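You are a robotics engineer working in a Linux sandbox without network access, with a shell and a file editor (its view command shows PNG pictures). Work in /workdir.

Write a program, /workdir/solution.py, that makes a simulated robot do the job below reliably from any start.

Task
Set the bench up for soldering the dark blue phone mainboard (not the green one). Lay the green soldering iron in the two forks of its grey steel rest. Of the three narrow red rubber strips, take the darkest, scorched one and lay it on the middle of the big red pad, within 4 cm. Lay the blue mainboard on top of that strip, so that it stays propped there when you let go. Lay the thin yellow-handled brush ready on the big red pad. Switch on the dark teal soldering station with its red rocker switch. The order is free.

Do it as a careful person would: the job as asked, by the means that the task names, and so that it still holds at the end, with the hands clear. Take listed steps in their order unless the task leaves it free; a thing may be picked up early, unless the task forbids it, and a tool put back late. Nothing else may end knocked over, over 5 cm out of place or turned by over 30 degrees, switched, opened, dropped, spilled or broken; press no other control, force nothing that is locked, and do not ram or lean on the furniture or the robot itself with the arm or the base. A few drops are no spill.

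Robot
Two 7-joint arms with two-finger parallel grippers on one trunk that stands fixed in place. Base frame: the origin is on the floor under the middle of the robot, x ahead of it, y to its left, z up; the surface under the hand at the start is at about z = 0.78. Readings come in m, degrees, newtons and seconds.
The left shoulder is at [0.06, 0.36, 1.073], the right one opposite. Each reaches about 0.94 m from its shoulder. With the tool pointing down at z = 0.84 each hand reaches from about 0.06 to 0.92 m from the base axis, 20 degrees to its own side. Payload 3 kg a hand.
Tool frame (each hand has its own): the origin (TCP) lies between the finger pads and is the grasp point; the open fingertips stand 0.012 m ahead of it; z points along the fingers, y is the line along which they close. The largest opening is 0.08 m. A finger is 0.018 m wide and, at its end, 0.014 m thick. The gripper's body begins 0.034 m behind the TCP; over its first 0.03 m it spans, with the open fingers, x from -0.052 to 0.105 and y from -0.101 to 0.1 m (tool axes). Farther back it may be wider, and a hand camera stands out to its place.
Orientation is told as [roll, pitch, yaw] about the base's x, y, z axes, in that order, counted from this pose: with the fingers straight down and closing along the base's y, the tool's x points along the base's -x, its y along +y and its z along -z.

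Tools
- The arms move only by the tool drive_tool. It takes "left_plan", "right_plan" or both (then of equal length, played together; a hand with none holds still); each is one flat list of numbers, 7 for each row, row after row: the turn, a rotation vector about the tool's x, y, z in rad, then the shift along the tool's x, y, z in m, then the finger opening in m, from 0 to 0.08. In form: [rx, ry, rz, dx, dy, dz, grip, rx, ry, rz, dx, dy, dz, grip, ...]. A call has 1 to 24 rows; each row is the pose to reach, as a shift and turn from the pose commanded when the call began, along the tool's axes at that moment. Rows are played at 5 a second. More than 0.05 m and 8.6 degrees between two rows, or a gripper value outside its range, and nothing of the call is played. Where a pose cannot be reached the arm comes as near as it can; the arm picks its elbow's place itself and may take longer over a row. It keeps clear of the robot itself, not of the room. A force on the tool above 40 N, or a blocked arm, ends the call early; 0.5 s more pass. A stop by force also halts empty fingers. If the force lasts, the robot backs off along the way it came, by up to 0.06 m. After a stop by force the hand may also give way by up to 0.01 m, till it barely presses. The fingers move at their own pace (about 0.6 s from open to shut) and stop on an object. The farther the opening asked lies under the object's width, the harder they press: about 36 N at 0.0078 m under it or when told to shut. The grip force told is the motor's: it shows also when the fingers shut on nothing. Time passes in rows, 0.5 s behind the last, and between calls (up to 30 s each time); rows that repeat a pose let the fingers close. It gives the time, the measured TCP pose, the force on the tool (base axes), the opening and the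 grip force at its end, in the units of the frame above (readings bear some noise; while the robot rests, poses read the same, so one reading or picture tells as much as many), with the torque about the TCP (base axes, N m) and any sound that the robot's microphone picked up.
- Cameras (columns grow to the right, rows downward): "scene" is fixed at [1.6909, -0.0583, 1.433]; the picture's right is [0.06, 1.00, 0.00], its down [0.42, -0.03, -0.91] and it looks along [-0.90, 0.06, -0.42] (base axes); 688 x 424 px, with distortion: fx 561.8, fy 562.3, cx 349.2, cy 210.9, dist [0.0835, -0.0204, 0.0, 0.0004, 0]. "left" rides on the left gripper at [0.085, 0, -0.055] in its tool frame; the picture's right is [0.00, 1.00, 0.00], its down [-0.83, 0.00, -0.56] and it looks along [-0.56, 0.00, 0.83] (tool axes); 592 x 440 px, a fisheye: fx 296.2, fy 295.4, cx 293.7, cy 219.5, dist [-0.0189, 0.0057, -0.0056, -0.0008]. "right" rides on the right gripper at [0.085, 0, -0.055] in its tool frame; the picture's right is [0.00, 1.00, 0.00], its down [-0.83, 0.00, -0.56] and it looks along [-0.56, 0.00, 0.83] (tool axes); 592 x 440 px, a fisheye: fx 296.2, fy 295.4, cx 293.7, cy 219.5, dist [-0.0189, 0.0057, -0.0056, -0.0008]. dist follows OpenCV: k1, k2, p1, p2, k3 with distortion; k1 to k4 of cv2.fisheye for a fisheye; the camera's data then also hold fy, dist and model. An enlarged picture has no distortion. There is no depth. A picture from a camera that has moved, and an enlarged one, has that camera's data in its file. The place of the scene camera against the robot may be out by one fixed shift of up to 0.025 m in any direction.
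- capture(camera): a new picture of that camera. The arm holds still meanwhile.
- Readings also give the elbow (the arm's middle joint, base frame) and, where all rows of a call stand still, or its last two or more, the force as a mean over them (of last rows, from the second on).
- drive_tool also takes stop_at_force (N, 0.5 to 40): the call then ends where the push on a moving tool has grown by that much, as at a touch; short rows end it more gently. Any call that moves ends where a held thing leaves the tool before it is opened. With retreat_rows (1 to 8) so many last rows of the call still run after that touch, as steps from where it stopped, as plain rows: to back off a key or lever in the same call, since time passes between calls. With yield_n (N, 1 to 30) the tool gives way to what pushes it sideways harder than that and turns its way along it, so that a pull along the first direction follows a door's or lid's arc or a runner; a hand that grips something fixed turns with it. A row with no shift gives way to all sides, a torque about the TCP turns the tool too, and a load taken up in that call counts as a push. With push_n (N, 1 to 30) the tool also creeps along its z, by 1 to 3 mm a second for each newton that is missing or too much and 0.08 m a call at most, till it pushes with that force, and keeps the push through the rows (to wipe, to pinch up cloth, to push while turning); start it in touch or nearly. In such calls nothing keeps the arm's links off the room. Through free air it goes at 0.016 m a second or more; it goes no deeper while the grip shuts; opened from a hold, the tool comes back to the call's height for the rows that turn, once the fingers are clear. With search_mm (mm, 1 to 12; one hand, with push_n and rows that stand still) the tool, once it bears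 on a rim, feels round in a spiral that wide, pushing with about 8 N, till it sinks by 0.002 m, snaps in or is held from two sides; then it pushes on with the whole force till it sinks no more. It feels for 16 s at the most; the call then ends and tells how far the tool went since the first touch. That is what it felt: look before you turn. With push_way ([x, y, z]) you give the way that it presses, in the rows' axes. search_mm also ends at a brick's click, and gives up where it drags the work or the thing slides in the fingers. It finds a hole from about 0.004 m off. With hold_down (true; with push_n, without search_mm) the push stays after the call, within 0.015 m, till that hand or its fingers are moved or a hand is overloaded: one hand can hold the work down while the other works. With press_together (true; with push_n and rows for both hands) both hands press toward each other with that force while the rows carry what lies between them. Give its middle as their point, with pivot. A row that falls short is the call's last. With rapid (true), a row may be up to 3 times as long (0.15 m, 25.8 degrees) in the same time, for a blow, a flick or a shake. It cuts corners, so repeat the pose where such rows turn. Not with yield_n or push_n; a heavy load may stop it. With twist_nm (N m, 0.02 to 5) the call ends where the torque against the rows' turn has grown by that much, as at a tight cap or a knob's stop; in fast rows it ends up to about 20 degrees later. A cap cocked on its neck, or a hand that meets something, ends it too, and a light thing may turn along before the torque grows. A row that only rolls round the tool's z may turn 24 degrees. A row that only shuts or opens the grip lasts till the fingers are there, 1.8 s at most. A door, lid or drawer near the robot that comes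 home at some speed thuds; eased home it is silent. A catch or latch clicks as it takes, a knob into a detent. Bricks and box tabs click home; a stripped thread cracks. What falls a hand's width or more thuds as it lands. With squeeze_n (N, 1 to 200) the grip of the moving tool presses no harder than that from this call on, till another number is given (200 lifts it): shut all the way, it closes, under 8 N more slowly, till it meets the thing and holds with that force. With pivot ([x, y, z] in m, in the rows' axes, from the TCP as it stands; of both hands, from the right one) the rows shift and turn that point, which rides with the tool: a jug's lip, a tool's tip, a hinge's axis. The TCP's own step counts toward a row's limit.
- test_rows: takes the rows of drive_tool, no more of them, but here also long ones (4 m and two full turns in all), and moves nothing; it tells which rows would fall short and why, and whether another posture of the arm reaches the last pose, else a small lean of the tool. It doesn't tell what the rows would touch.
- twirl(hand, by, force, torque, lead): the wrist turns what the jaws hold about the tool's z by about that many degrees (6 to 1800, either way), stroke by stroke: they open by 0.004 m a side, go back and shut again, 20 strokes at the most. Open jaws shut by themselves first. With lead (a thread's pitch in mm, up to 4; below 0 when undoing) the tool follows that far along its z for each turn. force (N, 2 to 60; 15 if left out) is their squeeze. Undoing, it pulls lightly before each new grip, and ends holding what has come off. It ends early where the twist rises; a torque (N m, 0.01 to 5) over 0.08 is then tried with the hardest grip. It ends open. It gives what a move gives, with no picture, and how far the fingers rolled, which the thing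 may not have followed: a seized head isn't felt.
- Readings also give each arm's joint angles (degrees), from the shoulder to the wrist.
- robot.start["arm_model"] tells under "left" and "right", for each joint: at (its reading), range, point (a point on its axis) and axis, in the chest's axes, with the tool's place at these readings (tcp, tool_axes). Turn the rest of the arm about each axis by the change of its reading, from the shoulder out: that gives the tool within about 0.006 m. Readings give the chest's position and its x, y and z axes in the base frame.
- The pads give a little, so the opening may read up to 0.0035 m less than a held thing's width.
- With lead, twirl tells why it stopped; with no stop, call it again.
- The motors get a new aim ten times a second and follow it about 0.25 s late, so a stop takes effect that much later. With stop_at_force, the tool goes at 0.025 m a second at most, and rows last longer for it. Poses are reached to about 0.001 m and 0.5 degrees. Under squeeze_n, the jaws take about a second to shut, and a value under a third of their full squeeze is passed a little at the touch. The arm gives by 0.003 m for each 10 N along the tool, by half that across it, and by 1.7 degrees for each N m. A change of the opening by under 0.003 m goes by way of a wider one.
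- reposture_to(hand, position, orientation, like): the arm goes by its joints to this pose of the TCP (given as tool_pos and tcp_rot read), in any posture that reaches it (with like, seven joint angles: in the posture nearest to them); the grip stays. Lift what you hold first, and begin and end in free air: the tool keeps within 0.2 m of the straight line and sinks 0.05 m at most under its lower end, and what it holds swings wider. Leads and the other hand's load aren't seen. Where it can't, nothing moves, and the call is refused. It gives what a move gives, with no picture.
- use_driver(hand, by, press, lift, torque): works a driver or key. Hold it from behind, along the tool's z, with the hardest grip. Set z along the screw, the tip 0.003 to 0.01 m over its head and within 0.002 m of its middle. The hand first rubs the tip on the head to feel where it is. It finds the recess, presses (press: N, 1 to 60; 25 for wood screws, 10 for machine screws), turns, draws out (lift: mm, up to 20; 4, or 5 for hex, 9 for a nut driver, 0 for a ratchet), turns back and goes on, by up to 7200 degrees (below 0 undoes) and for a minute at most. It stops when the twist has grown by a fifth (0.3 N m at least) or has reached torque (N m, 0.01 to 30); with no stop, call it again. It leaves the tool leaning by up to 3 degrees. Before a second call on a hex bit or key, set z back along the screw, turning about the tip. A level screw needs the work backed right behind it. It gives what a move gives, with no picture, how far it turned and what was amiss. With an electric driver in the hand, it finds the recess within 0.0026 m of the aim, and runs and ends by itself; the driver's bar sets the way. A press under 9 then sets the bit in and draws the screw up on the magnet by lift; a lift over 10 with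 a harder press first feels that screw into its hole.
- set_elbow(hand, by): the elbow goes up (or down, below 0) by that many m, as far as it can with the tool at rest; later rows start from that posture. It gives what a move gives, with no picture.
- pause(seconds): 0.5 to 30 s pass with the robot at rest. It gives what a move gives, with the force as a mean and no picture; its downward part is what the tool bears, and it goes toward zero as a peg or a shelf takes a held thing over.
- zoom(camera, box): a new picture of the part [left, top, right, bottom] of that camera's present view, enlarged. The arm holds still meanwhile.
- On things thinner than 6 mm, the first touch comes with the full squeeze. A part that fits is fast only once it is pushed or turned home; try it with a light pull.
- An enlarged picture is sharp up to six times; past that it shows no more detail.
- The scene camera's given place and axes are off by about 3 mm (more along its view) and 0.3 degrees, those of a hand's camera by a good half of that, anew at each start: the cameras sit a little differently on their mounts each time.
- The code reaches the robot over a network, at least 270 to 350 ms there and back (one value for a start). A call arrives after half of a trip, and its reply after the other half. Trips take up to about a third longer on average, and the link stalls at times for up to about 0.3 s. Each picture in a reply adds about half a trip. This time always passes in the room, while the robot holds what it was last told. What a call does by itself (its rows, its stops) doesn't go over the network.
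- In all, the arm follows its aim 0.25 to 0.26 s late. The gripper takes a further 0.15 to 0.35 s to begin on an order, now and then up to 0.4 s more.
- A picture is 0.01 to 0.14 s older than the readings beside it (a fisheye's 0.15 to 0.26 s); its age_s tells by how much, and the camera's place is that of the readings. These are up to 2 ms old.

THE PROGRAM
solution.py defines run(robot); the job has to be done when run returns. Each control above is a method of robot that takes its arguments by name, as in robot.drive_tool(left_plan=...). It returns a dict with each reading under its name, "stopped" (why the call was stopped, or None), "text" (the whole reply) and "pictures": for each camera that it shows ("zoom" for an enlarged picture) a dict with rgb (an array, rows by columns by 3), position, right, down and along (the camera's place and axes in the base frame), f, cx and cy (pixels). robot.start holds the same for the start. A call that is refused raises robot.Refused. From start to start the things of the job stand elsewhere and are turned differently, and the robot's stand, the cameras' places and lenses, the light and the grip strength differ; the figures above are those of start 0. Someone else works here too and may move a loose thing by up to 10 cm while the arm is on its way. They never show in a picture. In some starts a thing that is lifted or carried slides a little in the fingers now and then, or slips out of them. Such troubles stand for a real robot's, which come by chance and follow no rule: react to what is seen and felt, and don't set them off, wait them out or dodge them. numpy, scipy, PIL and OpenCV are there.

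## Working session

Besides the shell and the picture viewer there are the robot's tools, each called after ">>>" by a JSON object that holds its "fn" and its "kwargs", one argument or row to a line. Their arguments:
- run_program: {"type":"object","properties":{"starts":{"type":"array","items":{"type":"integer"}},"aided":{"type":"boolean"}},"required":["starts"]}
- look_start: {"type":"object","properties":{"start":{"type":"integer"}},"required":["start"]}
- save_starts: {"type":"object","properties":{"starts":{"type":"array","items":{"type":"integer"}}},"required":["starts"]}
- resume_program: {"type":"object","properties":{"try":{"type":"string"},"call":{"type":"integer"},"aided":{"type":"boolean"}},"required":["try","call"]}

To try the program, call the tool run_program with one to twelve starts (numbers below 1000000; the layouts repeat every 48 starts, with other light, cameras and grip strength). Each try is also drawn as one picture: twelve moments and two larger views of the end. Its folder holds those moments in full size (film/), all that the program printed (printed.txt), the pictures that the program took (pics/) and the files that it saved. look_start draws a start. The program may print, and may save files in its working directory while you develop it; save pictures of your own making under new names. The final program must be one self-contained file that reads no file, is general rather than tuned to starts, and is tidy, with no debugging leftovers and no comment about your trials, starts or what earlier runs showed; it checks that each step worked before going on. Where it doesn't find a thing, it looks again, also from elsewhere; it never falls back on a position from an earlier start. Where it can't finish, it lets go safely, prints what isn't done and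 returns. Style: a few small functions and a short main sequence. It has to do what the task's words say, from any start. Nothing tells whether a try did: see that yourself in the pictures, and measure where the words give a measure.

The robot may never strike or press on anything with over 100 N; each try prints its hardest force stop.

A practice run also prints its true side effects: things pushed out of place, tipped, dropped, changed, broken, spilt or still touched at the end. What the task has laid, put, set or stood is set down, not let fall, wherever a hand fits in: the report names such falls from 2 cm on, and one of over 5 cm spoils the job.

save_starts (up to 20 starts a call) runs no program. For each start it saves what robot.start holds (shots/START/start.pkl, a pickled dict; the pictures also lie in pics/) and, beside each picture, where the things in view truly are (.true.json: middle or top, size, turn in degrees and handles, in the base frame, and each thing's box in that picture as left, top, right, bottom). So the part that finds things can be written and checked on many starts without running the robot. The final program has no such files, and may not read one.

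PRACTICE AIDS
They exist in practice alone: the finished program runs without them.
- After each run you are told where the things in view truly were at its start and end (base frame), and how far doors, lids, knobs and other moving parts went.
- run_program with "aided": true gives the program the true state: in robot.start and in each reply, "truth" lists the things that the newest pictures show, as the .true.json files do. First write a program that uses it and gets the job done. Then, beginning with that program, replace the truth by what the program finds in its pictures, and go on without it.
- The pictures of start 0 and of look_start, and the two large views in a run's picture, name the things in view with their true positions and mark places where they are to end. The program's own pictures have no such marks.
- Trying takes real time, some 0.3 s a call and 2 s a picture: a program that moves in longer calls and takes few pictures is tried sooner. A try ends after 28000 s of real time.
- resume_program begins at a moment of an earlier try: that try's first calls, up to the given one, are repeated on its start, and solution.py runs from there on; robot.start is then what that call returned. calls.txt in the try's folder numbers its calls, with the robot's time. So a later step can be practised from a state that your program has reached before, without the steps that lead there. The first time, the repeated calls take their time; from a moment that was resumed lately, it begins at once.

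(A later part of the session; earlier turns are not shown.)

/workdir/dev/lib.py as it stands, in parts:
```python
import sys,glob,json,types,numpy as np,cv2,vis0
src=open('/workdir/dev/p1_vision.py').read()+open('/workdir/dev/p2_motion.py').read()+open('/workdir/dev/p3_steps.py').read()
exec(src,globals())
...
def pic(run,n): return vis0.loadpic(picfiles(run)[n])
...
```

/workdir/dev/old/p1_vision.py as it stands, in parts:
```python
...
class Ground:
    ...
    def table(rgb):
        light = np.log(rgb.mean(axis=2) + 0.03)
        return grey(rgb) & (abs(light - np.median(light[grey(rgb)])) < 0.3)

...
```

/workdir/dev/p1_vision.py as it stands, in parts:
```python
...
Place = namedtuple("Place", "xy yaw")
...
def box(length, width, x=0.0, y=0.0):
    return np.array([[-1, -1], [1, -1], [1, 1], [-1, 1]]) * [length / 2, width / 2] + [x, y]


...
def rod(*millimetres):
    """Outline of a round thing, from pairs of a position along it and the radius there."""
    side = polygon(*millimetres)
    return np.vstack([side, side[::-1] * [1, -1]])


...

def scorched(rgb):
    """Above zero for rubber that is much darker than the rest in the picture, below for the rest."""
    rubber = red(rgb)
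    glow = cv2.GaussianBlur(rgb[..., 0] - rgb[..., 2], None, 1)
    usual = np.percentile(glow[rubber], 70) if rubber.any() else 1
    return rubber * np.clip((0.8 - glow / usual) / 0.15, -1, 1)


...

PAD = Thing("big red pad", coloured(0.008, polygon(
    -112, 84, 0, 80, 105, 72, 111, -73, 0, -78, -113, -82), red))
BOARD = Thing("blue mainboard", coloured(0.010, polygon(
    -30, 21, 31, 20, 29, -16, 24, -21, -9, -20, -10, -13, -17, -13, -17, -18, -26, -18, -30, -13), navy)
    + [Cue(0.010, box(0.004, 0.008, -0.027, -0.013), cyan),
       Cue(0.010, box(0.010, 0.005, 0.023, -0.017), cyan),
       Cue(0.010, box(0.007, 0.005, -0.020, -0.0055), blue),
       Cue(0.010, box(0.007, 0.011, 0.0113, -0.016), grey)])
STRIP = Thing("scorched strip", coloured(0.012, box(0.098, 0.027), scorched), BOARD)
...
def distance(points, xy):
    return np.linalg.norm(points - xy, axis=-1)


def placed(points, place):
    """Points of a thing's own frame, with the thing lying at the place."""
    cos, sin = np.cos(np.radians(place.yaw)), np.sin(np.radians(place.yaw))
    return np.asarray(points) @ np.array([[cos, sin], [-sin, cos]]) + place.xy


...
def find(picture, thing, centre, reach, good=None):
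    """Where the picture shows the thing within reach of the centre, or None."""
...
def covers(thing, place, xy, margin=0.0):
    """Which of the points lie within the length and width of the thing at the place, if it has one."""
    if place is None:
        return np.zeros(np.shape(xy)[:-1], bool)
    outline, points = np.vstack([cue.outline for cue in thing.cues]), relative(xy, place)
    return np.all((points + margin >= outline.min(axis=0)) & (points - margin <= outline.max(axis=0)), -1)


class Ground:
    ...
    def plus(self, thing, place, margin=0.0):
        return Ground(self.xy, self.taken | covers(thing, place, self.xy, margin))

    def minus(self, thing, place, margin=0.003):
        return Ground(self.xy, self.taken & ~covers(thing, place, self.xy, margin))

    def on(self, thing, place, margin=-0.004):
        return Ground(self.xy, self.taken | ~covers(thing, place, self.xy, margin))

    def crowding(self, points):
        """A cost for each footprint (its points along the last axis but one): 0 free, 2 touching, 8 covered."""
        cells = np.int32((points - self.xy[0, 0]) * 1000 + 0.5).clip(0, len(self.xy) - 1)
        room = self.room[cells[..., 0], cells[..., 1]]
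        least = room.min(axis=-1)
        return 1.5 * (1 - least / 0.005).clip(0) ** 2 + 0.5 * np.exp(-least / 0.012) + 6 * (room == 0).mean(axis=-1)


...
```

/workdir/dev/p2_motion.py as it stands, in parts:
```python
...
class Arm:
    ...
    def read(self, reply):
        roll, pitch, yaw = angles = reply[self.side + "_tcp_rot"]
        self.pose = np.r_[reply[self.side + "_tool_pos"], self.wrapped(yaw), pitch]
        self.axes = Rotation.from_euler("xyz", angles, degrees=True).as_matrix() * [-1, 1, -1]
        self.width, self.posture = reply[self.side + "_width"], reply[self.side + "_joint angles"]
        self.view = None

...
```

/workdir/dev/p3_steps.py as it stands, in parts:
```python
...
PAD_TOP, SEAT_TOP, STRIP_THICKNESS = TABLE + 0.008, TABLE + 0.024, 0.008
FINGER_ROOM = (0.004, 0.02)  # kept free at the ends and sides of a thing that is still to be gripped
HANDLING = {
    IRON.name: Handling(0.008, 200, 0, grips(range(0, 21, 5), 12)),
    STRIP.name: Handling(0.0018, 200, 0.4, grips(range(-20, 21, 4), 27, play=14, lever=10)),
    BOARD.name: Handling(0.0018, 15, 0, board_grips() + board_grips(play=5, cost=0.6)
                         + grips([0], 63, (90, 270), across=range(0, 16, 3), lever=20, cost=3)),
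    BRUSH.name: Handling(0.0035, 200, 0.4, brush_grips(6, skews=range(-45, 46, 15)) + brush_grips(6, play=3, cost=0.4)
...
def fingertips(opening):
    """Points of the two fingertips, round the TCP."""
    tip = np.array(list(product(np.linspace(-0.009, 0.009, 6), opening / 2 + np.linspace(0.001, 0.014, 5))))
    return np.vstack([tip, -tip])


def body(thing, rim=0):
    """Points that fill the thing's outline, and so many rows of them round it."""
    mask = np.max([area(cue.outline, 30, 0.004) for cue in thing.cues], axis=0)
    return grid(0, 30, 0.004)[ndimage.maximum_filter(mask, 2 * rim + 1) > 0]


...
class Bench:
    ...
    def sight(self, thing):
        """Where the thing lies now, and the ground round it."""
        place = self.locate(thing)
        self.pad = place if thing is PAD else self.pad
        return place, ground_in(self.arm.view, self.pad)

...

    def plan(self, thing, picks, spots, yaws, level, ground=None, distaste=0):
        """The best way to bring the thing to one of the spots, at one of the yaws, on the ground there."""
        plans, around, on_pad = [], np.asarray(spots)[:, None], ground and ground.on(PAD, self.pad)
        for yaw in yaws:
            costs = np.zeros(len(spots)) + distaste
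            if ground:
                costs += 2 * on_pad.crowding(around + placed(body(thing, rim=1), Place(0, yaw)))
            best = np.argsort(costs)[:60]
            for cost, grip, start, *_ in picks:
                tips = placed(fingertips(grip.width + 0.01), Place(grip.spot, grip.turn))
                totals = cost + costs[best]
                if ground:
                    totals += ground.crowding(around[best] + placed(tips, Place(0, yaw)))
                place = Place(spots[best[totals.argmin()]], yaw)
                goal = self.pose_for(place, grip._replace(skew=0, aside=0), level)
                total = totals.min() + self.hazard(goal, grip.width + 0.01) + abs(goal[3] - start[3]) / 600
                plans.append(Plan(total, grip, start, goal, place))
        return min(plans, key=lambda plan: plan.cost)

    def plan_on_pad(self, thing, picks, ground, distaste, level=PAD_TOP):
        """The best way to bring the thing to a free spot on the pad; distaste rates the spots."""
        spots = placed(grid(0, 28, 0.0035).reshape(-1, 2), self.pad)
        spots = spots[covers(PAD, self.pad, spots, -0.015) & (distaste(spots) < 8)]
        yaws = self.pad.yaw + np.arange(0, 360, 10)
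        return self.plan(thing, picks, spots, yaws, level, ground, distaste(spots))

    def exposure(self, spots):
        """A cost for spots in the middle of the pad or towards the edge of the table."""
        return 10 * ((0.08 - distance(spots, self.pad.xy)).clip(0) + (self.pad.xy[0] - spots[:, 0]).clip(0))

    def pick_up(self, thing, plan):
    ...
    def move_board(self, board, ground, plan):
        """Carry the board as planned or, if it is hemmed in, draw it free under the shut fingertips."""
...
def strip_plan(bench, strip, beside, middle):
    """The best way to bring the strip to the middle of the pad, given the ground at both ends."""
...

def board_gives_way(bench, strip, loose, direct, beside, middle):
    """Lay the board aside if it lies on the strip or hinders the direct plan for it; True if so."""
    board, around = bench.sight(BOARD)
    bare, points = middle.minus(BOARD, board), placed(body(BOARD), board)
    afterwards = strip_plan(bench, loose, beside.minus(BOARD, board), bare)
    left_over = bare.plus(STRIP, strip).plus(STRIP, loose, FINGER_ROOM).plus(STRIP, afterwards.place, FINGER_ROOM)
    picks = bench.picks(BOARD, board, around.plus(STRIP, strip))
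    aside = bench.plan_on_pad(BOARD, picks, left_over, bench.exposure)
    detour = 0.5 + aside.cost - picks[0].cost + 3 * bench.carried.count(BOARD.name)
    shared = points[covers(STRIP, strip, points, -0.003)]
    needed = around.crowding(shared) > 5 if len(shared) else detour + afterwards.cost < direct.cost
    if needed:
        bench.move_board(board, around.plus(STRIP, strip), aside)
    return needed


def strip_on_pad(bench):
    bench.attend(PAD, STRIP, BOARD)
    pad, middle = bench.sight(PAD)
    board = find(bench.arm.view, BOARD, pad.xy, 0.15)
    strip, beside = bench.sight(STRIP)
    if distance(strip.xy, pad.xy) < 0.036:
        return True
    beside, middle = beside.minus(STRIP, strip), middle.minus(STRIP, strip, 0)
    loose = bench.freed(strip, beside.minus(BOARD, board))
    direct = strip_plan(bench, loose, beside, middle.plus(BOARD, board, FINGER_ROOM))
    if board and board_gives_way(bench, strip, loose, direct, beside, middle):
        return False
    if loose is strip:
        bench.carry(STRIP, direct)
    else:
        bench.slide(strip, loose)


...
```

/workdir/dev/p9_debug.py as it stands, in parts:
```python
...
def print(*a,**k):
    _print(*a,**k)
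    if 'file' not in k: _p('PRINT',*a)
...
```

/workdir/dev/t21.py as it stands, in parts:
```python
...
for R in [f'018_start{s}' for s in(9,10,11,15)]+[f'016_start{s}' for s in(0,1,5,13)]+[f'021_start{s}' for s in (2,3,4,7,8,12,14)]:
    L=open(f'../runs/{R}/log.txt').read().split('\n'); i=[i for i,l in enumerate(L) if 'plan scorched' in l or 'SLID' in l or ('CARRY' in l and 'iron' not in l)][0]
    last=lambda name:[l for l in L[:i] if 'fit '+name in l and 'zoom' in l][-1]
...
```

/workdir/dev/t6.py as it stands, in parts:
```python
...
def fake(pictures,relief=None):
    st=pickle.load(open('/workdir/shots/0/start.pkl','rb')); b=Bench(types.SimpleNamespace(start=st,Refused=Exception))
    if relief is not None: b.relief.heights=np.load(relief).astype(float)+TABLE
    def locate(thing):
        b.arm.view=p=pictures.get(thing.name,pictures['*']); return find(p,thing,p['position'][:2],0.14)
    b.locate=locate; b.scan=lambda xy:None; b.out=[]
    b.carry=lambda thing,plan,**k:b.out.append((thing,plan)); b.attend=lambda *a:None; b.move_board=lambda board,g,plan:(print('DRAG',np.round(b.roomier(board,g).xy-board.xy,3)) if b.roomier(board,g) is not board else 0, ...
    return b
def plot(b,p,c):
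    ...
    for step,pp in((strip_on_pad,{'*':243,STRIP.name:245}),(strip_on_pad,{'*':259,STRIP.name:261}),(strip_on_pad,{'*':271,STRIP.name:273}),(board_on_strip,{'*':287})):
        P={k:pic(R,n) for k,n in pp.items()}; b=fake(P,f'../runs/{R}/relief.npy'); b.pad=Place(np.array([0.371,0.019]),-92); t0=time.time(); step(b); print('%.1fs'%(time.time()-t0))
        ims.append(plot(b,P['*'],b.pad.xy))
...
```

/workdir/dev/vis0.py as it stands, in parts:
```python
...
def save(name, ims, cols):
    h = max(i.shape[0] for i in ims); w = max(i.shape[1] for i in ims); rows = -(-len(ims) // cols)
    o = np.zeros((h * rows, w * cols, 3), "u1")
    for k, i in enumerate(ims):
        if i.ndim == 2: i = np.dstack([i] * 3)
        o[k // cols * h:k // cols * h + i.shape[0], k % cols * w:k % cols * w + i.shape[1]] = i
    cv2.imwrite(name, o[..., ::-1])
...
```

View /workdir/pics/a.png

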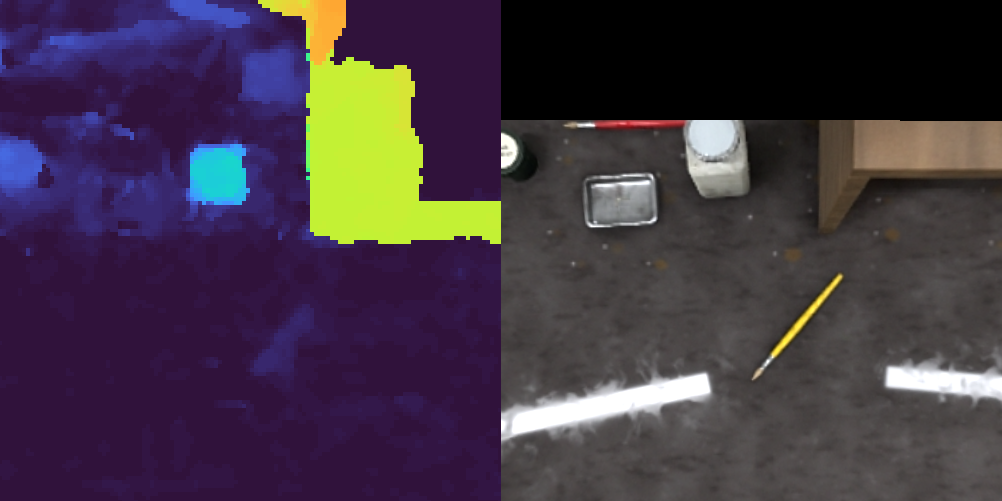

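```bash
cd /workdir/dev && cat > t48.py <<'E'
from t6 import *
import re,glob,pickle
ims=[]; res={}
for f in sorted(sum([glob.glob(f'../runs/{r}_*/log.txt') for r in sys.argv[2:]],[])):
    R=f.split('/')[2]
    L=open(f).read().split('\n'); i=[i for i,l in enumerate(L) if 'plan scorched' in l][0]
    last=lambda name:[l for l in L[:i+3] if 'fit '+name in l and 'zoom' in l][-1]
    P={k:pic(R,int(last(n).split()[1][1:])) for k,n in(('*','big red pad'),(STRIP.name,'scorched'),(BOARD.name,'blue'))}
    b=fake(P,f'../runs/{R}/relief.npy'); b.pad=find(P['*'],PAD,P['*']['position'][:2],0.1)
    if 'right' in [l for l in L[:i] if '  at ' in l][-1]: b.arm=b.spare
    out=[]; pl=b.plan_on_pad
    def spy(thing,*a,**k):
        r=pl(thing,*a,**k); out.append((thing,r,a[0][0].cost)); return r
    b.plan_on_pad=spy; strip_on_pad(b); th=b.out[0][0]
    print(R,b.arm.side,['%.1f/%.1f'%(o[1].cost,o[2]) for o in out],'->',th.name if th else 'slide',flush=True)
    b.out=out[1:] if th is BOARD else out[:1]; b.out=[o[:2] for o in b.out]
    import io,contextlib
    with contextlib.redirect_stdout(io.StringIO()): im=plot(b,P['*'],b.pad.xy+[0,0.04])[80:320,10:390]
    im=np.uint8(im.clip(0,1)*255).copy(); cv2.putText(im,R,(2,12),0,0.45,(255,255,255)); ims.append(im)
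vis0.save(f'/workdir/pics/{sys.argv[1]}.png',ims,4)
E
(python t48.py old 027 028 > /tmp/old.txt 2>&1 &) ; sleep 8; python - <<'E'
def sub(f,old,new):
    s=open(f).read(); assert s.count(old)==1,(f,old,s.count(old)); open(f,'w').write(s.replace(old,new))
sub('p1_vision.py','''    def crowding(self, points):
        """A cost for each footprint (its points along the last axis but one): 0 free, 2 touching, 8 covered."""
        cells = np.int32((points - self.xy[0, 0]) * 1000 + 0.5).clip(0, len(self.xy) - 1)
        room = self.room[cells[..., 0], cells[..., 1]]
        least = room.min(axis=-1)
        return 1.5 * (1 - least / 0.005).clip(0) ** 2 + 0.5 * np.exp(-least / 0.012) + 6 * (room == 0).mean(axis=-1)
''','''    def room_at(self, points):
        cells = np.int32((points - self.xy[0, 0]) * 1000 + 0.5).clip(0, len(self.xy) - 1)
        return self.room[cells[..., 0], cells[..., 1]]

    def crowding(self, points):
        """A cost for each footprint (its points along the last axis but one): 0 free, 2 touching, 8 covered."""
        room = self.room_at(points)
        least = room.min(axis=-1)
        return 1.5 * (1 - least / 0.005).clip(0) ** 2 + 0.5 * np.exp(-least / 0.012) + 6 * (room == 0).mean(axis=-1)

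    def overlap(self, points):
        """A cost for each footprint that grows with how much it would lie on, however thin that is."""
        return 0.25 * (self.room_at(points) < 0.0025).sum(axis=-1)
''')
sub('p3_steps.py','''    def plan(self, thing, picks, spots, yaws, level, ground=None, distaste=0):''','''    def plan(self, thing, picks, spots, yaws, level, ground=None, distaste=0, regrip=None):''')
sub('p3_steps.py','''                costs += 2 * on_pad.crowding(around + placed(body(thing, rim=1), Place(0, yaw)))
''','''                costs += 2 * on_pad.crowding(around + placed(body(thing, rim=1), Place(0, yaw)))
                costs += on_pad.overlap(around + placed(body(thing), Place(0, yaw)))
            if regrip:
                costs += ground.crowding(around + placed(tips_on(regrip), Place(0, yaw)))
''')
sub('p3_steps.py','''                tips = placed(fingertips(grip.width + 0.01), Place(grip.spot, grip.turn))
''','')
sub('p3_steps.py','''ground.crowding(around[best] + placed(tips, Place(0, yaw)))''','''ground.crowding(around[best] + placed(tips_on(grip), Place(0, yaw)))''')
sub('p3_steps.py','''def body(thing, rim=0):''','''def tips_on(grip):
    """Points of the fingertips as they let go, in the thing's frame."""
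    return placed(fingertips(grip.width + 0.01), Place(grip.spot, grip.turn))


def body(thing, rim=0):''')
sub('p3_steps.py','''ground, distaste, level=PAD_TOP):''','''ground, distaste, level=PAD_TOP, regrip=None):''')
sub('p3_steps.py','''ground, distaste(spots))''','''ground, distaste(spots), regrip)''')
sub('p3_steps.py','''left_over, bench.exposure)''','''left_over, bench.exposure, regrip=min(HANDLING[BOARD.name].grips))''')
E
python t48.py new 027 028 > /tmp/new.txt 2>&1; sleep 5; paste /tmp/old.txt <(cut -d' ' -f3- /tmp/new.txt) | tr -d "'"
```

```text
027_start48 left [10.4/7.4, 2.2/1.2, 4.0/0.5] -> blue mainboard	[10.7/7.4, 2.2/1.2, 5.0/0.5] -> blue mainboard
027_start49 left [12.7/9.8, 2.2/1.2, 5.3/3.2] -> blue mainboard	[12.7/9.8, 2.2/1.2, 9.3/3.2] -> blue mainboard
027_start55 left [6.6/2.1, 2.4/1.5, 4.1/0.5] -> blue mainboard	[6.6/2.1, 2.4/1.5, 5.0/0.5] -> slide
027_start56 left [4.5/2.6, 2.3/1.3, 6.0/3.8] -> slide	[4.5/2.6, 2.3/1.3, 10.0/3.8] -> slide
027_start58 left [3.8/1.4, 2.3/1.3, 2.6/0.1] -> slide	[3.8/1.4, 2.3/1.3, 3.6/0.1] -> slide
027_start60 left [2.7/1.5, 2.4/1.5, 6.2/3.1] -> slide	[2.7/1.5, 2.4/1.5, 8.3/3.1] -> slide
027_start61 left [2.5/1.3, 2.2/1.2, 3.1/0.5] -> blue mainboard	[2.5/1.3, 2.2/1.2, 4.5/0.5] -> blue mainboard
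027_start62 left [14.5/10.0, 2.5/1.2, 7.0/0.3] -> blue mainboard	[14.6/10.0, 2.5/1.2, 12.9/0.3] -> slide
027_start63 left [2.3/1.3, 2.2/1.3, 4.0/1.5] -> slide	[2.3/1.3, 2.2/1.3, 4.5/1.5] -> slide
027_start77 left [2.9/1.5, 2.4/1.5, 2.6/0.4] -> slide	[2.9/1.5, 2.4/1.5, 3.6/0.4] -> slide
027_start78 left [3.6/1.2, 2.2/1.2, 3.6/1.0] -> slide	[3.6/1.2, 2.2/1.2, 4.2/1.0] -> slide
027_start79 right [7.2/6.0, 2.5/1.5, 3.9/0.5] -> blue mainboard	[7.2/6.0, 2.5/1.5, 4.9/0.5] -> slide
028_start102 left [11.3/9.4, 2.2/1.2, 5.3/3.2] -> blue mainboard	[11.3/9.4, 2.2/1.2, 9.2/3.2] -> blue mainboard
028_start103 left [5.1/2.1, 2.2/1.2, 3.9/0.6] -> slide	[5.1/2.1, 2.2/1.2, 4.3/0.6] -> slide
028_start109 left [2.5/1.3, 2.2/1.3, 3.0/0.5] -> blue mainboard	[2.5/1.3, 2.2/1.3, 4.3/0.5] -> blue mainboard
028_start110 left [14.0/10.0, 2.5/1.2, 2.5/0.3] -> blue mainboard	[14.0/10.0, 2.5/1.2, 3.3/0.3] -> blue mainboard
028_start126 left [3.7/1.2, 2.3/1.2, 3.5/1.0] -> slide	[3.7/1.2, 2.3/1.2, 4.1/1.0] -> slide
028_start49 left [12.2/9.8, 2.1/1.2, 5.5/3.2] -> blue mainboard	[12.2/9.8, 2.1/1.2, 9.7/3.2] -> blue mainboard
028_start64 left [7.8/6.6, 2.4/1.5, 3.8/0.5] -> blue mainboard	[7.8/6.6, 2.4/1.5, 4.5/0.5] -> blue mainboard
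028_start65 left [3.4/1.2, 2.2/1.2, 4.4/2.0] -> slide	[3.4/1.2, 2.2/1.2, 6.7/2.0] -> slide
028_start66 left [7.7/6.2, 2.5/1.5, 3.0/0.3] -> blue mainboard	[7.7/6.2, 2.5/1.5, 4.4/0.3] -> blue mainboard
028_start67 left [10.8/8.2, 2.3/1.3, 2.5/0.8] -> blue mainboard	[10.8/8.2, 2.3/1.3, 3.8/0.8] -> blue mainboard
028_start78 left [3.2/1.2, 2.2/1.2, 3.9/0.9] -> slide	[3.2/1.2, 2.2/1.2, 5.1/0.9] -> slide
028_start97 left [12.4/9.8, 2.3/1.3, 5.6/3.2] -> blue mainboard	[12.4/9.8, 2.3/1.3, 9.6/3.2] -> blue mainboard
```

View /workdir/pics/new.png

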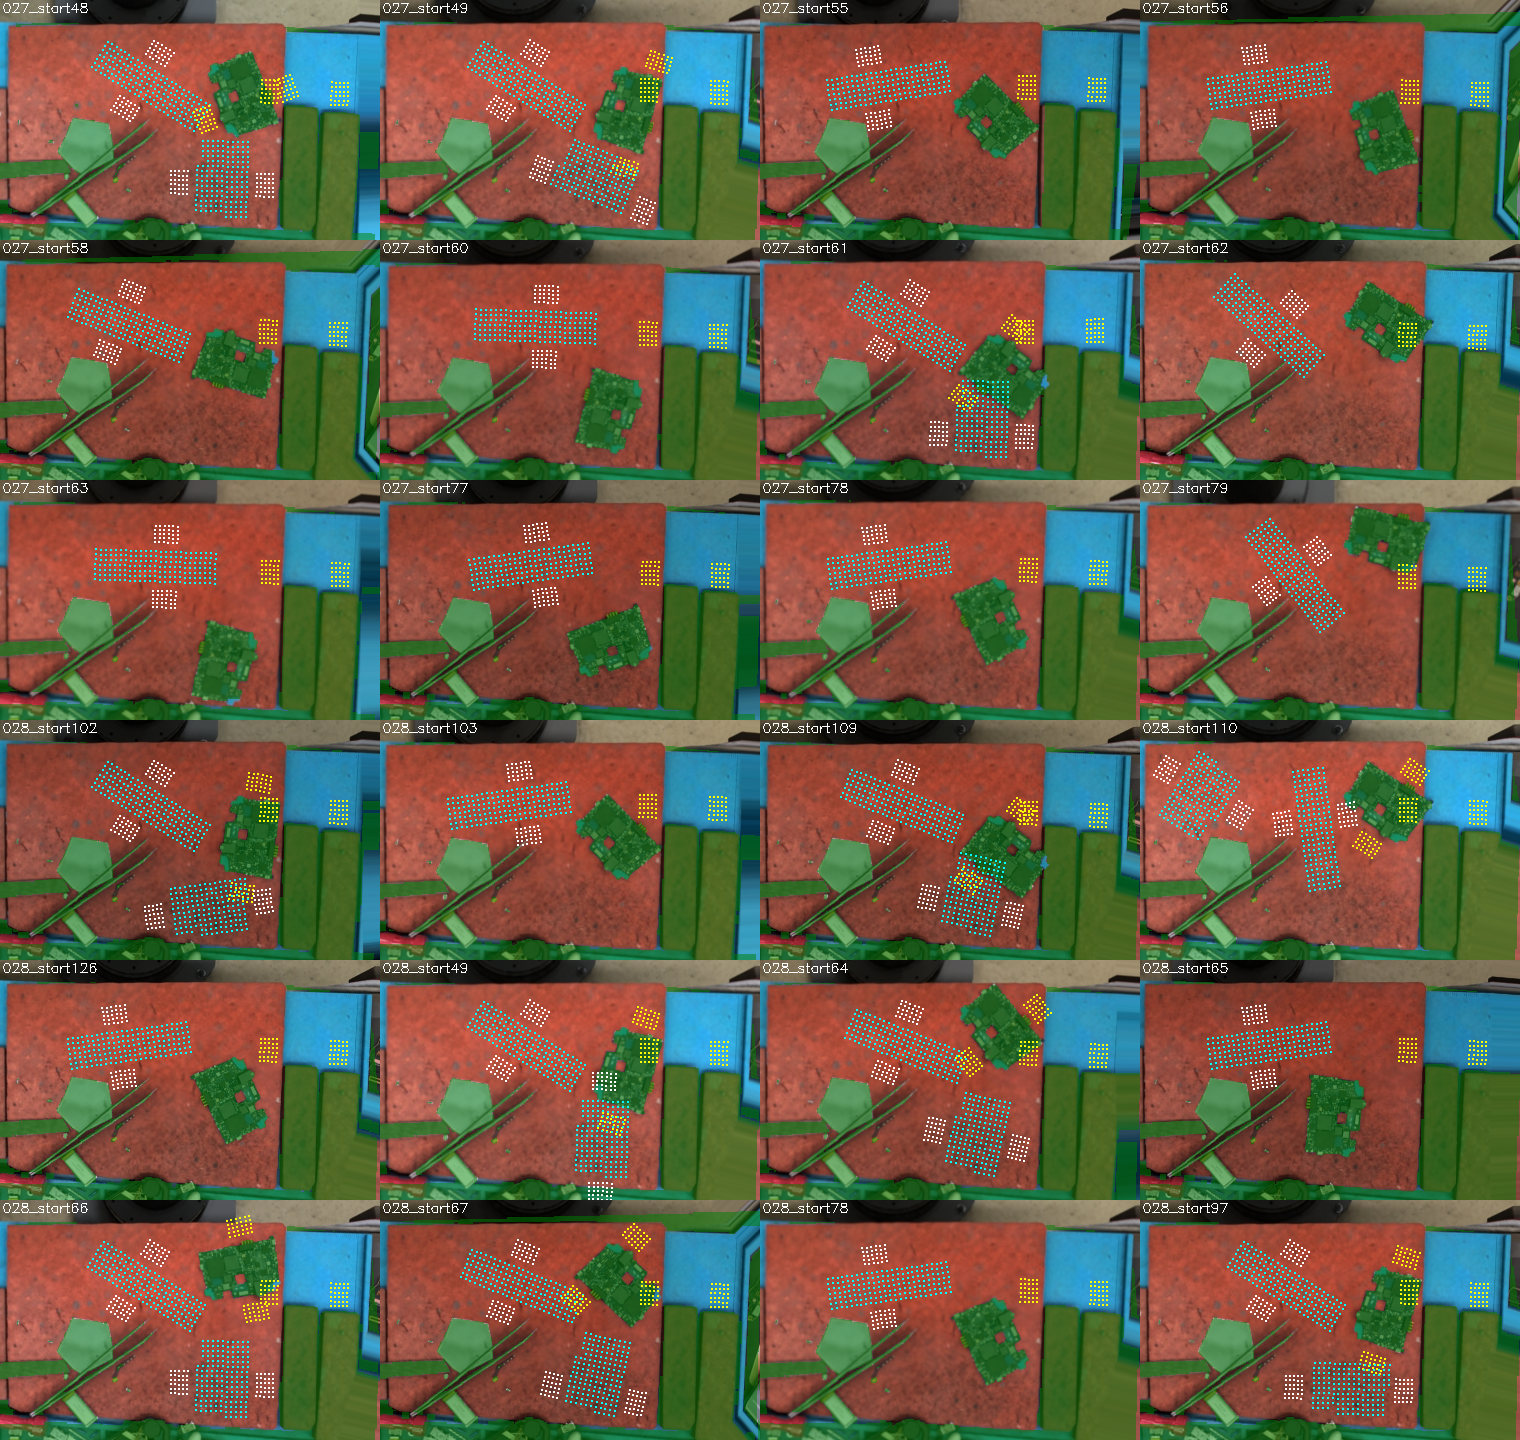

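```bash
cd /workdir/dev && python - <<'E'
def sub(f,old,new):
    s=open(f).read(); assert s.count(old)==1,(f,old,s.count(old)); open(f,'w').write(s.replace(old,new))
sub('p3_steps.py','''    bare, points = middle.minus(BOARD, board), placed(body(BOARD), board)
    afterwards = strip_plan(bench, loose, beside.minus(BOARD, board), bare)
    left_over = bare.plus(STRIP, strip).plus(STRIP, loose, FINGER_ROOM).plus(STRIP, afterwards.place, FINGER_ROOM)
    picks = bench.picks(BOARD, board, around.plus(STRIP, strip))
    aside = bench.plan_on_pad(BOARD, picks, left_over, bench.exposure, regrip=min(HANDLING[BOARD.name].grips))
    detour = 0.5 + aside.cost - picks[0].cost + 3 * bench.carried.count(BOARD.name)
''','''    bare, points = middle.minus(BOARD, board), placed(body(BOARD), board)
    picks = bench.picks(BOARD, board, around.plus(STRIP, strip))
    aside = bench.plan_on_pad(BOARD, picks, bare.plus(STRIP, strip).plus(STRIP, loose, FINGER_ROOM),
                              partial(bench.exposure, berth=60), regrip=min(HANDLING[BOARD.name].grips))
    afterwards = strip_plan(bench, loose, beside.minus(BOARD, board).plus(BOARD, aside.place),
                            bare.plus(BOARD, aside.place, FINGER_ROOM))
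    detour = 2 + 0.5 * (picks[0].cost > 3) + 3 * bench.carried.count(BOARD.name)
''')
sub('p3_steps.py','''    def exposure(self, spots):
        """A cost for spots in the middle of the pad or towards the edge of the table."""
        return 10 * ((0.08 - distance(spots, self.pad.xy)).clip(0) + (self.pad.xy[0] - spots[:, 0]).clip(0))
''','''    def exposure(self, spots, berth=10):
        """A cost for spots in the middle of the pad or towards the edge of the table."""
        return berth * (0.08 - distance(spots, self.pad.xy)).clip(0) + 10 * (self.pad.xy[0] - spots[:, 0]).clip(0)
''')
sub('p3_steps.py','''                costs += ground.crowding(around + placed(tips_on(regrip), Place(0, yaw)))''','''                costs += 0.7 * ground.crowding(around + placed(tips_on(regrip), Place(0, yaw)))''')
E
sed -i "s/b.out=out\[1:\] if th is BOARD else out\[:1\]/b.out=out[1:]/" t48.py
(python t48.py new 027 > /tmp/a.txt 2>&1 &) ; python t48.py new2 028 > /tmp/b.txt 2>&1; sleep 5; cat /tmp/a.txt /tmp/b.txt | tr -d "'"; python -c "
import cv2,numpy as np
cv2.imwrite('/workdir/pics/a.png',np.vstack([cv2.imread('/workdir/pics/new.png'),cv2.imread('/workdir/pics/new2.png')]))"
```

```text
027_start48 left [10.7/7.4, 2.3/0.5, 8.2/1.2] -> blue mainboard
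027_start49 left [12.7/9.8, 5.4/3.2, 2.7/1.2] -> blue mainboard
027_start55 left [6.6/2.1, 2.4/0.5, 8.2/1.5] -> slide
027_start56 left [4.5/2.6, 6.4/3.8, 6.5/1.3] -> slide
027_start58 left [3.8/1.4, 2.1/0.1, 3.1/1.3] -> slide
027_start60 left [2.7/1.5, 5.0/3.1, 8.6/1.5] -> slide
027_start61 left [2.5/1.3, 2.4/0.5, 3.5/1.2] -> blue mainboard
027_start62 left [14.6/10.0, 2.2/0.3, 8.4/1.2] -> blue mainboard
027_start63 left [2.3/1.3, 3.1/1.5, 6.6/1.3] -> slide
027_start77 left [2.9/1.5, 2.1/0.4, 8.1/1.5] -> slide
027_start78 left [3.6/1.2, 2.7/1.0, 7.6/1.2] -> slide
027_start79 right [7.2/6.0, 2.4/0.5, 8.8/1.5] -> slide
028_start102 left [11.3/9.4, 5.4/3.2, 2.7/1.2] -> blue mainboard
028_start103 left [5.1/2.1, 2.5/0.6, 8.1/1.2] -> slide
028_start109 left [2.5/1.3, 2.1/0.5, 7.1/1.3] -> blue mainboard
028_start110 left [14.0/10.0, 2.3/0.3, 9.1/1.2] -> blue mainboard
028_start126 left [3.7/1.2, 2.6/1.0, 7.3/1.2] -> slide
028_start49 left [12.2/9.8, 5.5/3.2, 2.9/1.2] -> blue mainboard
028_start64 left [7.8/6.6, 2.3/0.5, 7.2/1.5] -> slide
028_start65 left [3.4/1.2, 3.9/2.0, 8.3/1.2] -> slide
028_start66 left [7.7/6.2, 2.0/0.3, 8.4/1.5] -> slide
028_start67 left [10.8/8.2, 2.6/0.8, 3.1/1.3] -> blue mainboard
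028_start78 left [3.2/1.2, 2.6/0.9, 7.2/1.2] -> slide
028_start97 left [12.4/9.8, 5.5/3.2, 9.9/1.3] -> slide
```

View /workdir/pics/a.png

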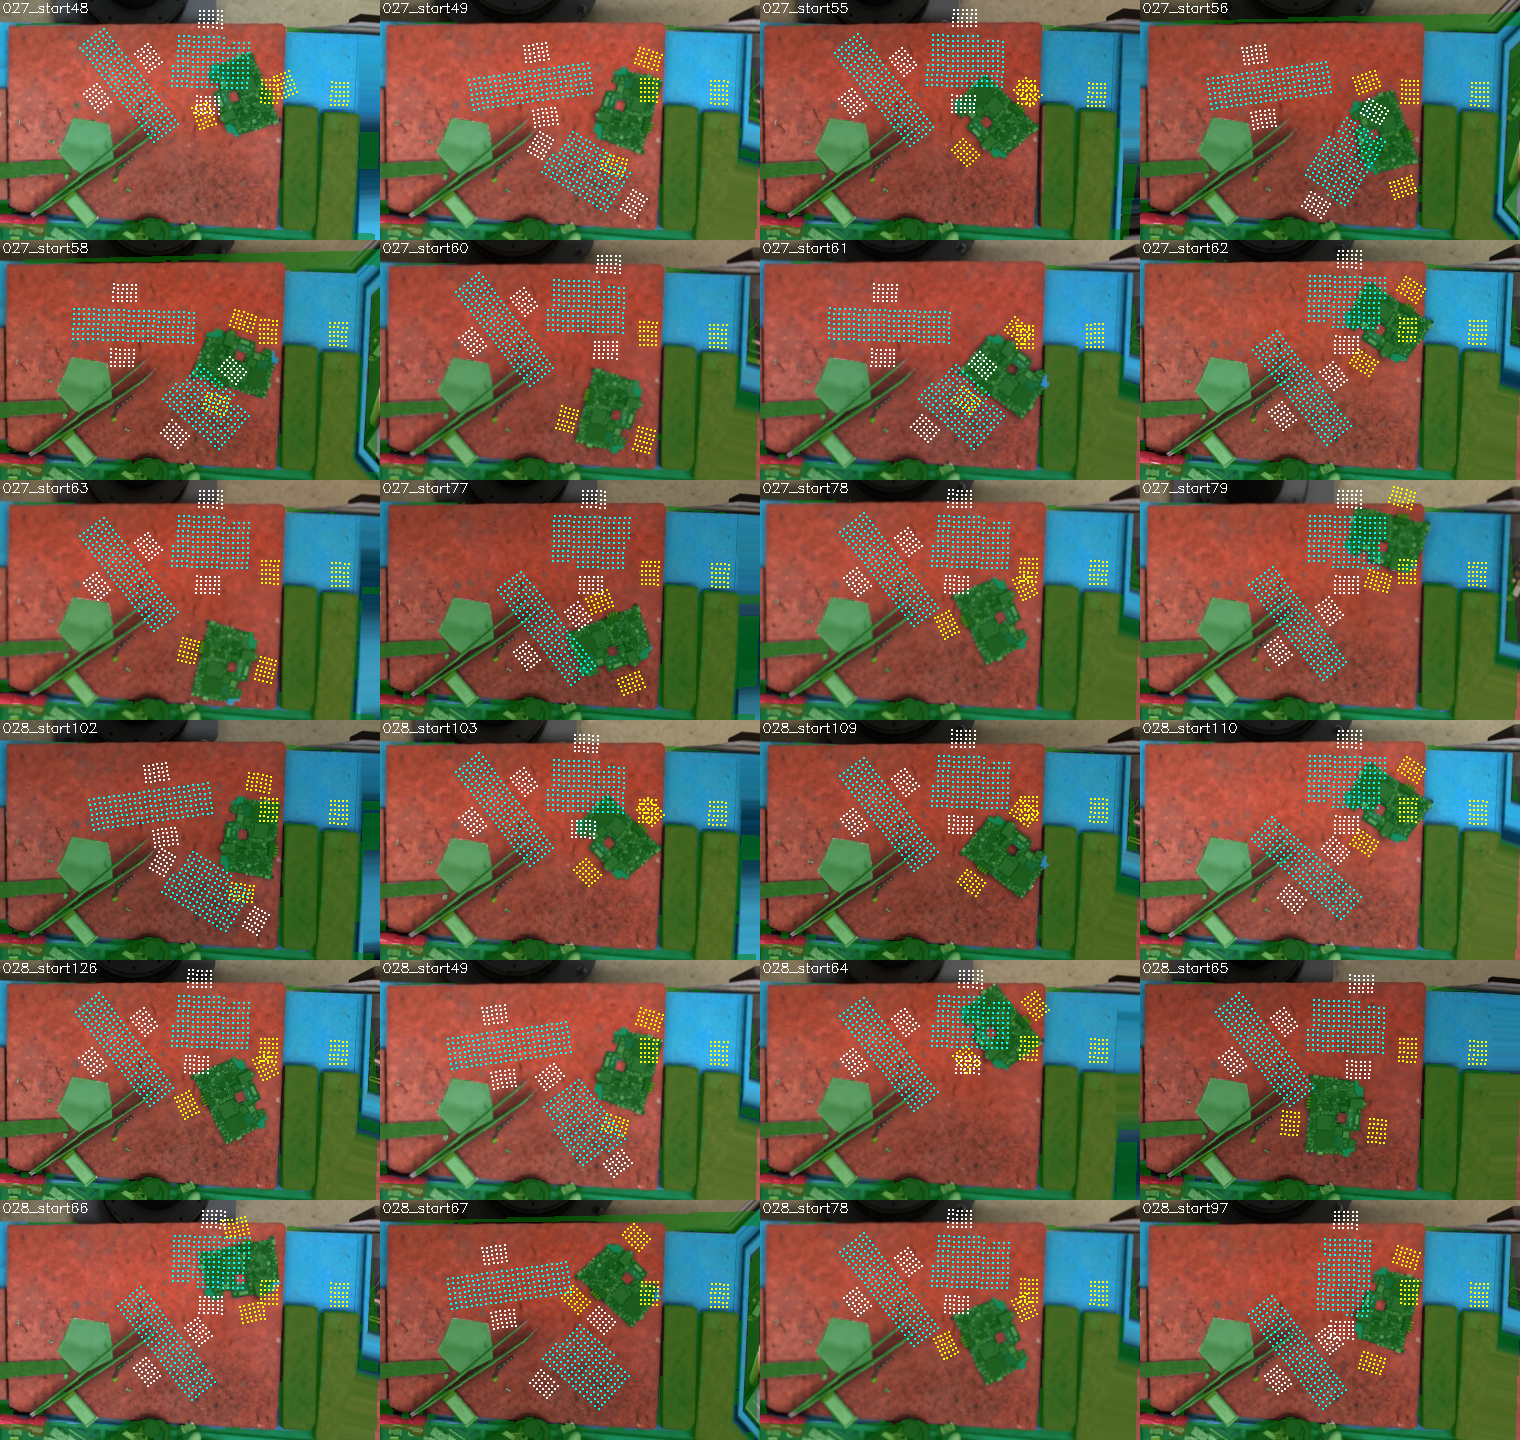

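```bash
cd /workdir/dev && python - <<'E'
def sub(f,old,new):
    s=open(f).read(); assert s.count(old)==1,(f,old,s.count(old)); open(f,'w').write(s.replace(old,new))
s=open('p3_steps.py').read()
a=s.index('def board_gives_way'); b=s.index('def strip_on_pad')
s=s[:a]+'''def board_gives_way(bench, strip, loose, direct, beside, middle):
    """Lay the board aside if it lies on the strip or hinders the direct plan for it; True if so."""
    def plans(corner):
        aside = bench.plan_on_pad(BOARD, picks, bare.plus(STRIP, strip).plus(STRIP, loose, FINGER_ROOM),
                                  lambda xy: bench.exposure(xy) + 9 * (distance(xy, corner) > 0.022), regrip=True)
        return aside, strip_plan(bench, loose, beside.minus(BOARD, board).plus(BOARD, aside.place),
                                 bare.plus(BOARD, aside.place, FINGER_ROOM))

    board, around = bench.sight(BOARD)
    bare, points = middle.minus(BOARD, board), placed(body(BOARD), board)
    picks = bench.picks(BOARD, board, around.plus(STRIP, strip))
    aside, afterwards = min(map(plans, placed(box(0.144, 0.09), bench.pad)), key=lambda two: two[0].cost + two[1].cost)
    detour = min(aside.cost - picks[0].cost, 3) + 3 * bench.carried.count(BOARD.name)
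    shared = points[covers(STRIP, strip, points, -0.003)]
    needed = around.crowding(shared) > 5 if len(shared) else detour + afterwards.cost < direct.cost
    if needed:
        bench.move_board(board, around.plus(STRIP, strip), aside)
    return needed


'''+s[b:]
open('p3_steps.py','w').write(s)
sub('p3_steps.py','''    def exposure(self, spots, berth=10):
        """A cost for spots in the middle of the pad or towards the edge of the table."""
        return berth * (0.08 - distance(spots, self.pad.xy)).clip(0) + 10 * (self.pad.xy[0] - spots[:, 0]).clip(0)
''','''    def exposure(self, spots):
        """A cost for spots in the middle of the pad or towards the edge of the table."""
        return 10 * ((0.08 - distance(spots, self.pad.xy)).clip(0) + (self.pad.xy[0] - spots[:, 0]).clip(0))
''')
sub('p3_steps.py','distaste=0, regrip=None','distaste=0, regrip=False')
sub('p3_steps.py','level=PAD_TOP, regrip=None','level=PAD_TOP, regrip=False')
sub('p3_steps.py','''            if regrip:
                costs += 0.7 * ground.crowding(around + placed(tips_on(regrip), Place(0, yaw)))''','''            if regrip:  # keep room for the best grip, as the thing is to be picked up again
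                costs += 0.7 * ground.crowding(around + placed(tips_on(best_grip), Place(0, yaw)))''')
sub('p3_steps.py','''ground and ground.on(PAD, self.pad)
''','''ground and ground.on(PAD, self.pad)
        best_grip = min(HANDLING[thing.name].grips)
''')
s=open('t48.py').read()
s=s.replace("strip_on_pad(b); th=b.out[0][0]","t0=time.time(); strip_on_pad(b); th=b.out[0][0]; k=min(range(1,9,2),key=lambda k:out[k][1].cost+out[k+1][1].cost); out=[out[0],out[k],out[k+1]]; R+=' %.0fs'%(time.time()-t0)")
s=s.replace("b.out=out[1:]","b.out=out[1:] if th is BOARD else out[:1]")
open('t48.py','w').write(s)
E
(python t48.py new 027 > /tmp/a.txt 2>&1 &) ; python t48.py new2 028 > /tmp/b.txt 2>&1; sleep 15; cat /tmp/a.txt /tmp/b.txt | tr -d "'"; python -c "
import cv2,numpy as np
cv2.imwrite('/workdir/pics/a.png',np.vstack([cv2.imread('/workdir/pics/new.png'),cv2.imread('/workdir/pics/new2.png')]))"
```

```text
027_start48 10s left [10.7/7.4, 1.8/0.5, 3.9/1.2] -> blue mainboard
027_start49 9s left [12.7/9.8, 4.8/3.2, 3.2/1.2] -> blue mainboard
027_start55 8s left [6.6/2.1, 2.0/0.5, 3.0/1.5] -> blue mainboard
027_start56 8s left [4.5/2.6, 6.2/3.8, 3.2/1.3] -> slide
027_start58 8s left [3.8/1.4, 1.3/0.1, 3.4/1.3] -> slide
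027_start60 8s left [2.7/1.5, 4.4/3.1, 3.4/1.5] -> slide
027_start61 7s left [2.5/1.3, 1.6/0.5, 3.5/1.2] -> blue mainboard
027_start62 8s left [14.6/10.0, 1.6/0.3, 3.8/1.2] -> blue mainboard
027_start63 9s left [2.3/1.3, 3.0/1.5, 2.3/1.3] -> slide
027_start77 8s left [2.9/1.5, 1.5/0.4, 3.3/1.5] -> slide
027_start78 8s left [3.6/1.2, 2.1/1.0, 3.6/1.2] -> slide
027_start79 8s right [7.2/6.0, 1.7/0.5, 3.4/1.5] -> blue mainboard
028_start102 9s left [11.3/9.4, 4.7/3.2, 2.7/1.2] -> blue mainboard
028_start103 8s left [5.1/2.1, 1.9/0.6, 2.9/1.2] -> blue mainboard
028_start109 8s left [2.5/1.3, 1.6/0.5, 3.1/1.3] -> blue mainboard
028_start110 8s left [14.0/10.0, 3.3/0.3, 2.5/1.2] -> blue mainboard
028_start126 8s left [3.7/1.2, 2.8/1.0, 2.4/1.2] -> slide
028_start49 8s left [12.2/9.8, 4.8/3.2, 2.9/1.2] -> blue mainboard
028_start64 9s left [7.8/6.6, 1.8/0.5, 3.3/1.5] -> blue mainboard
028_start65 9s left [3.4/1.2, 3.2/2.0, 2.9/1.2] -> slide
028_start66 8s left [7.7/6.2, 1.5/0.3, 3.4/1.5] -> blue mainboard
028_start67 7s left [10.8/8.2, 1.8/0.8, 3.1/1.3] -> blue mainboard
028_start78 8s left [3.2/1.2, 2.8/0.9, 2.3/1.2] -> slide
028_start97 8s left [12.4/9.8, 4.8/3.2, 3.2/1.3] -> blue mainboard
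```

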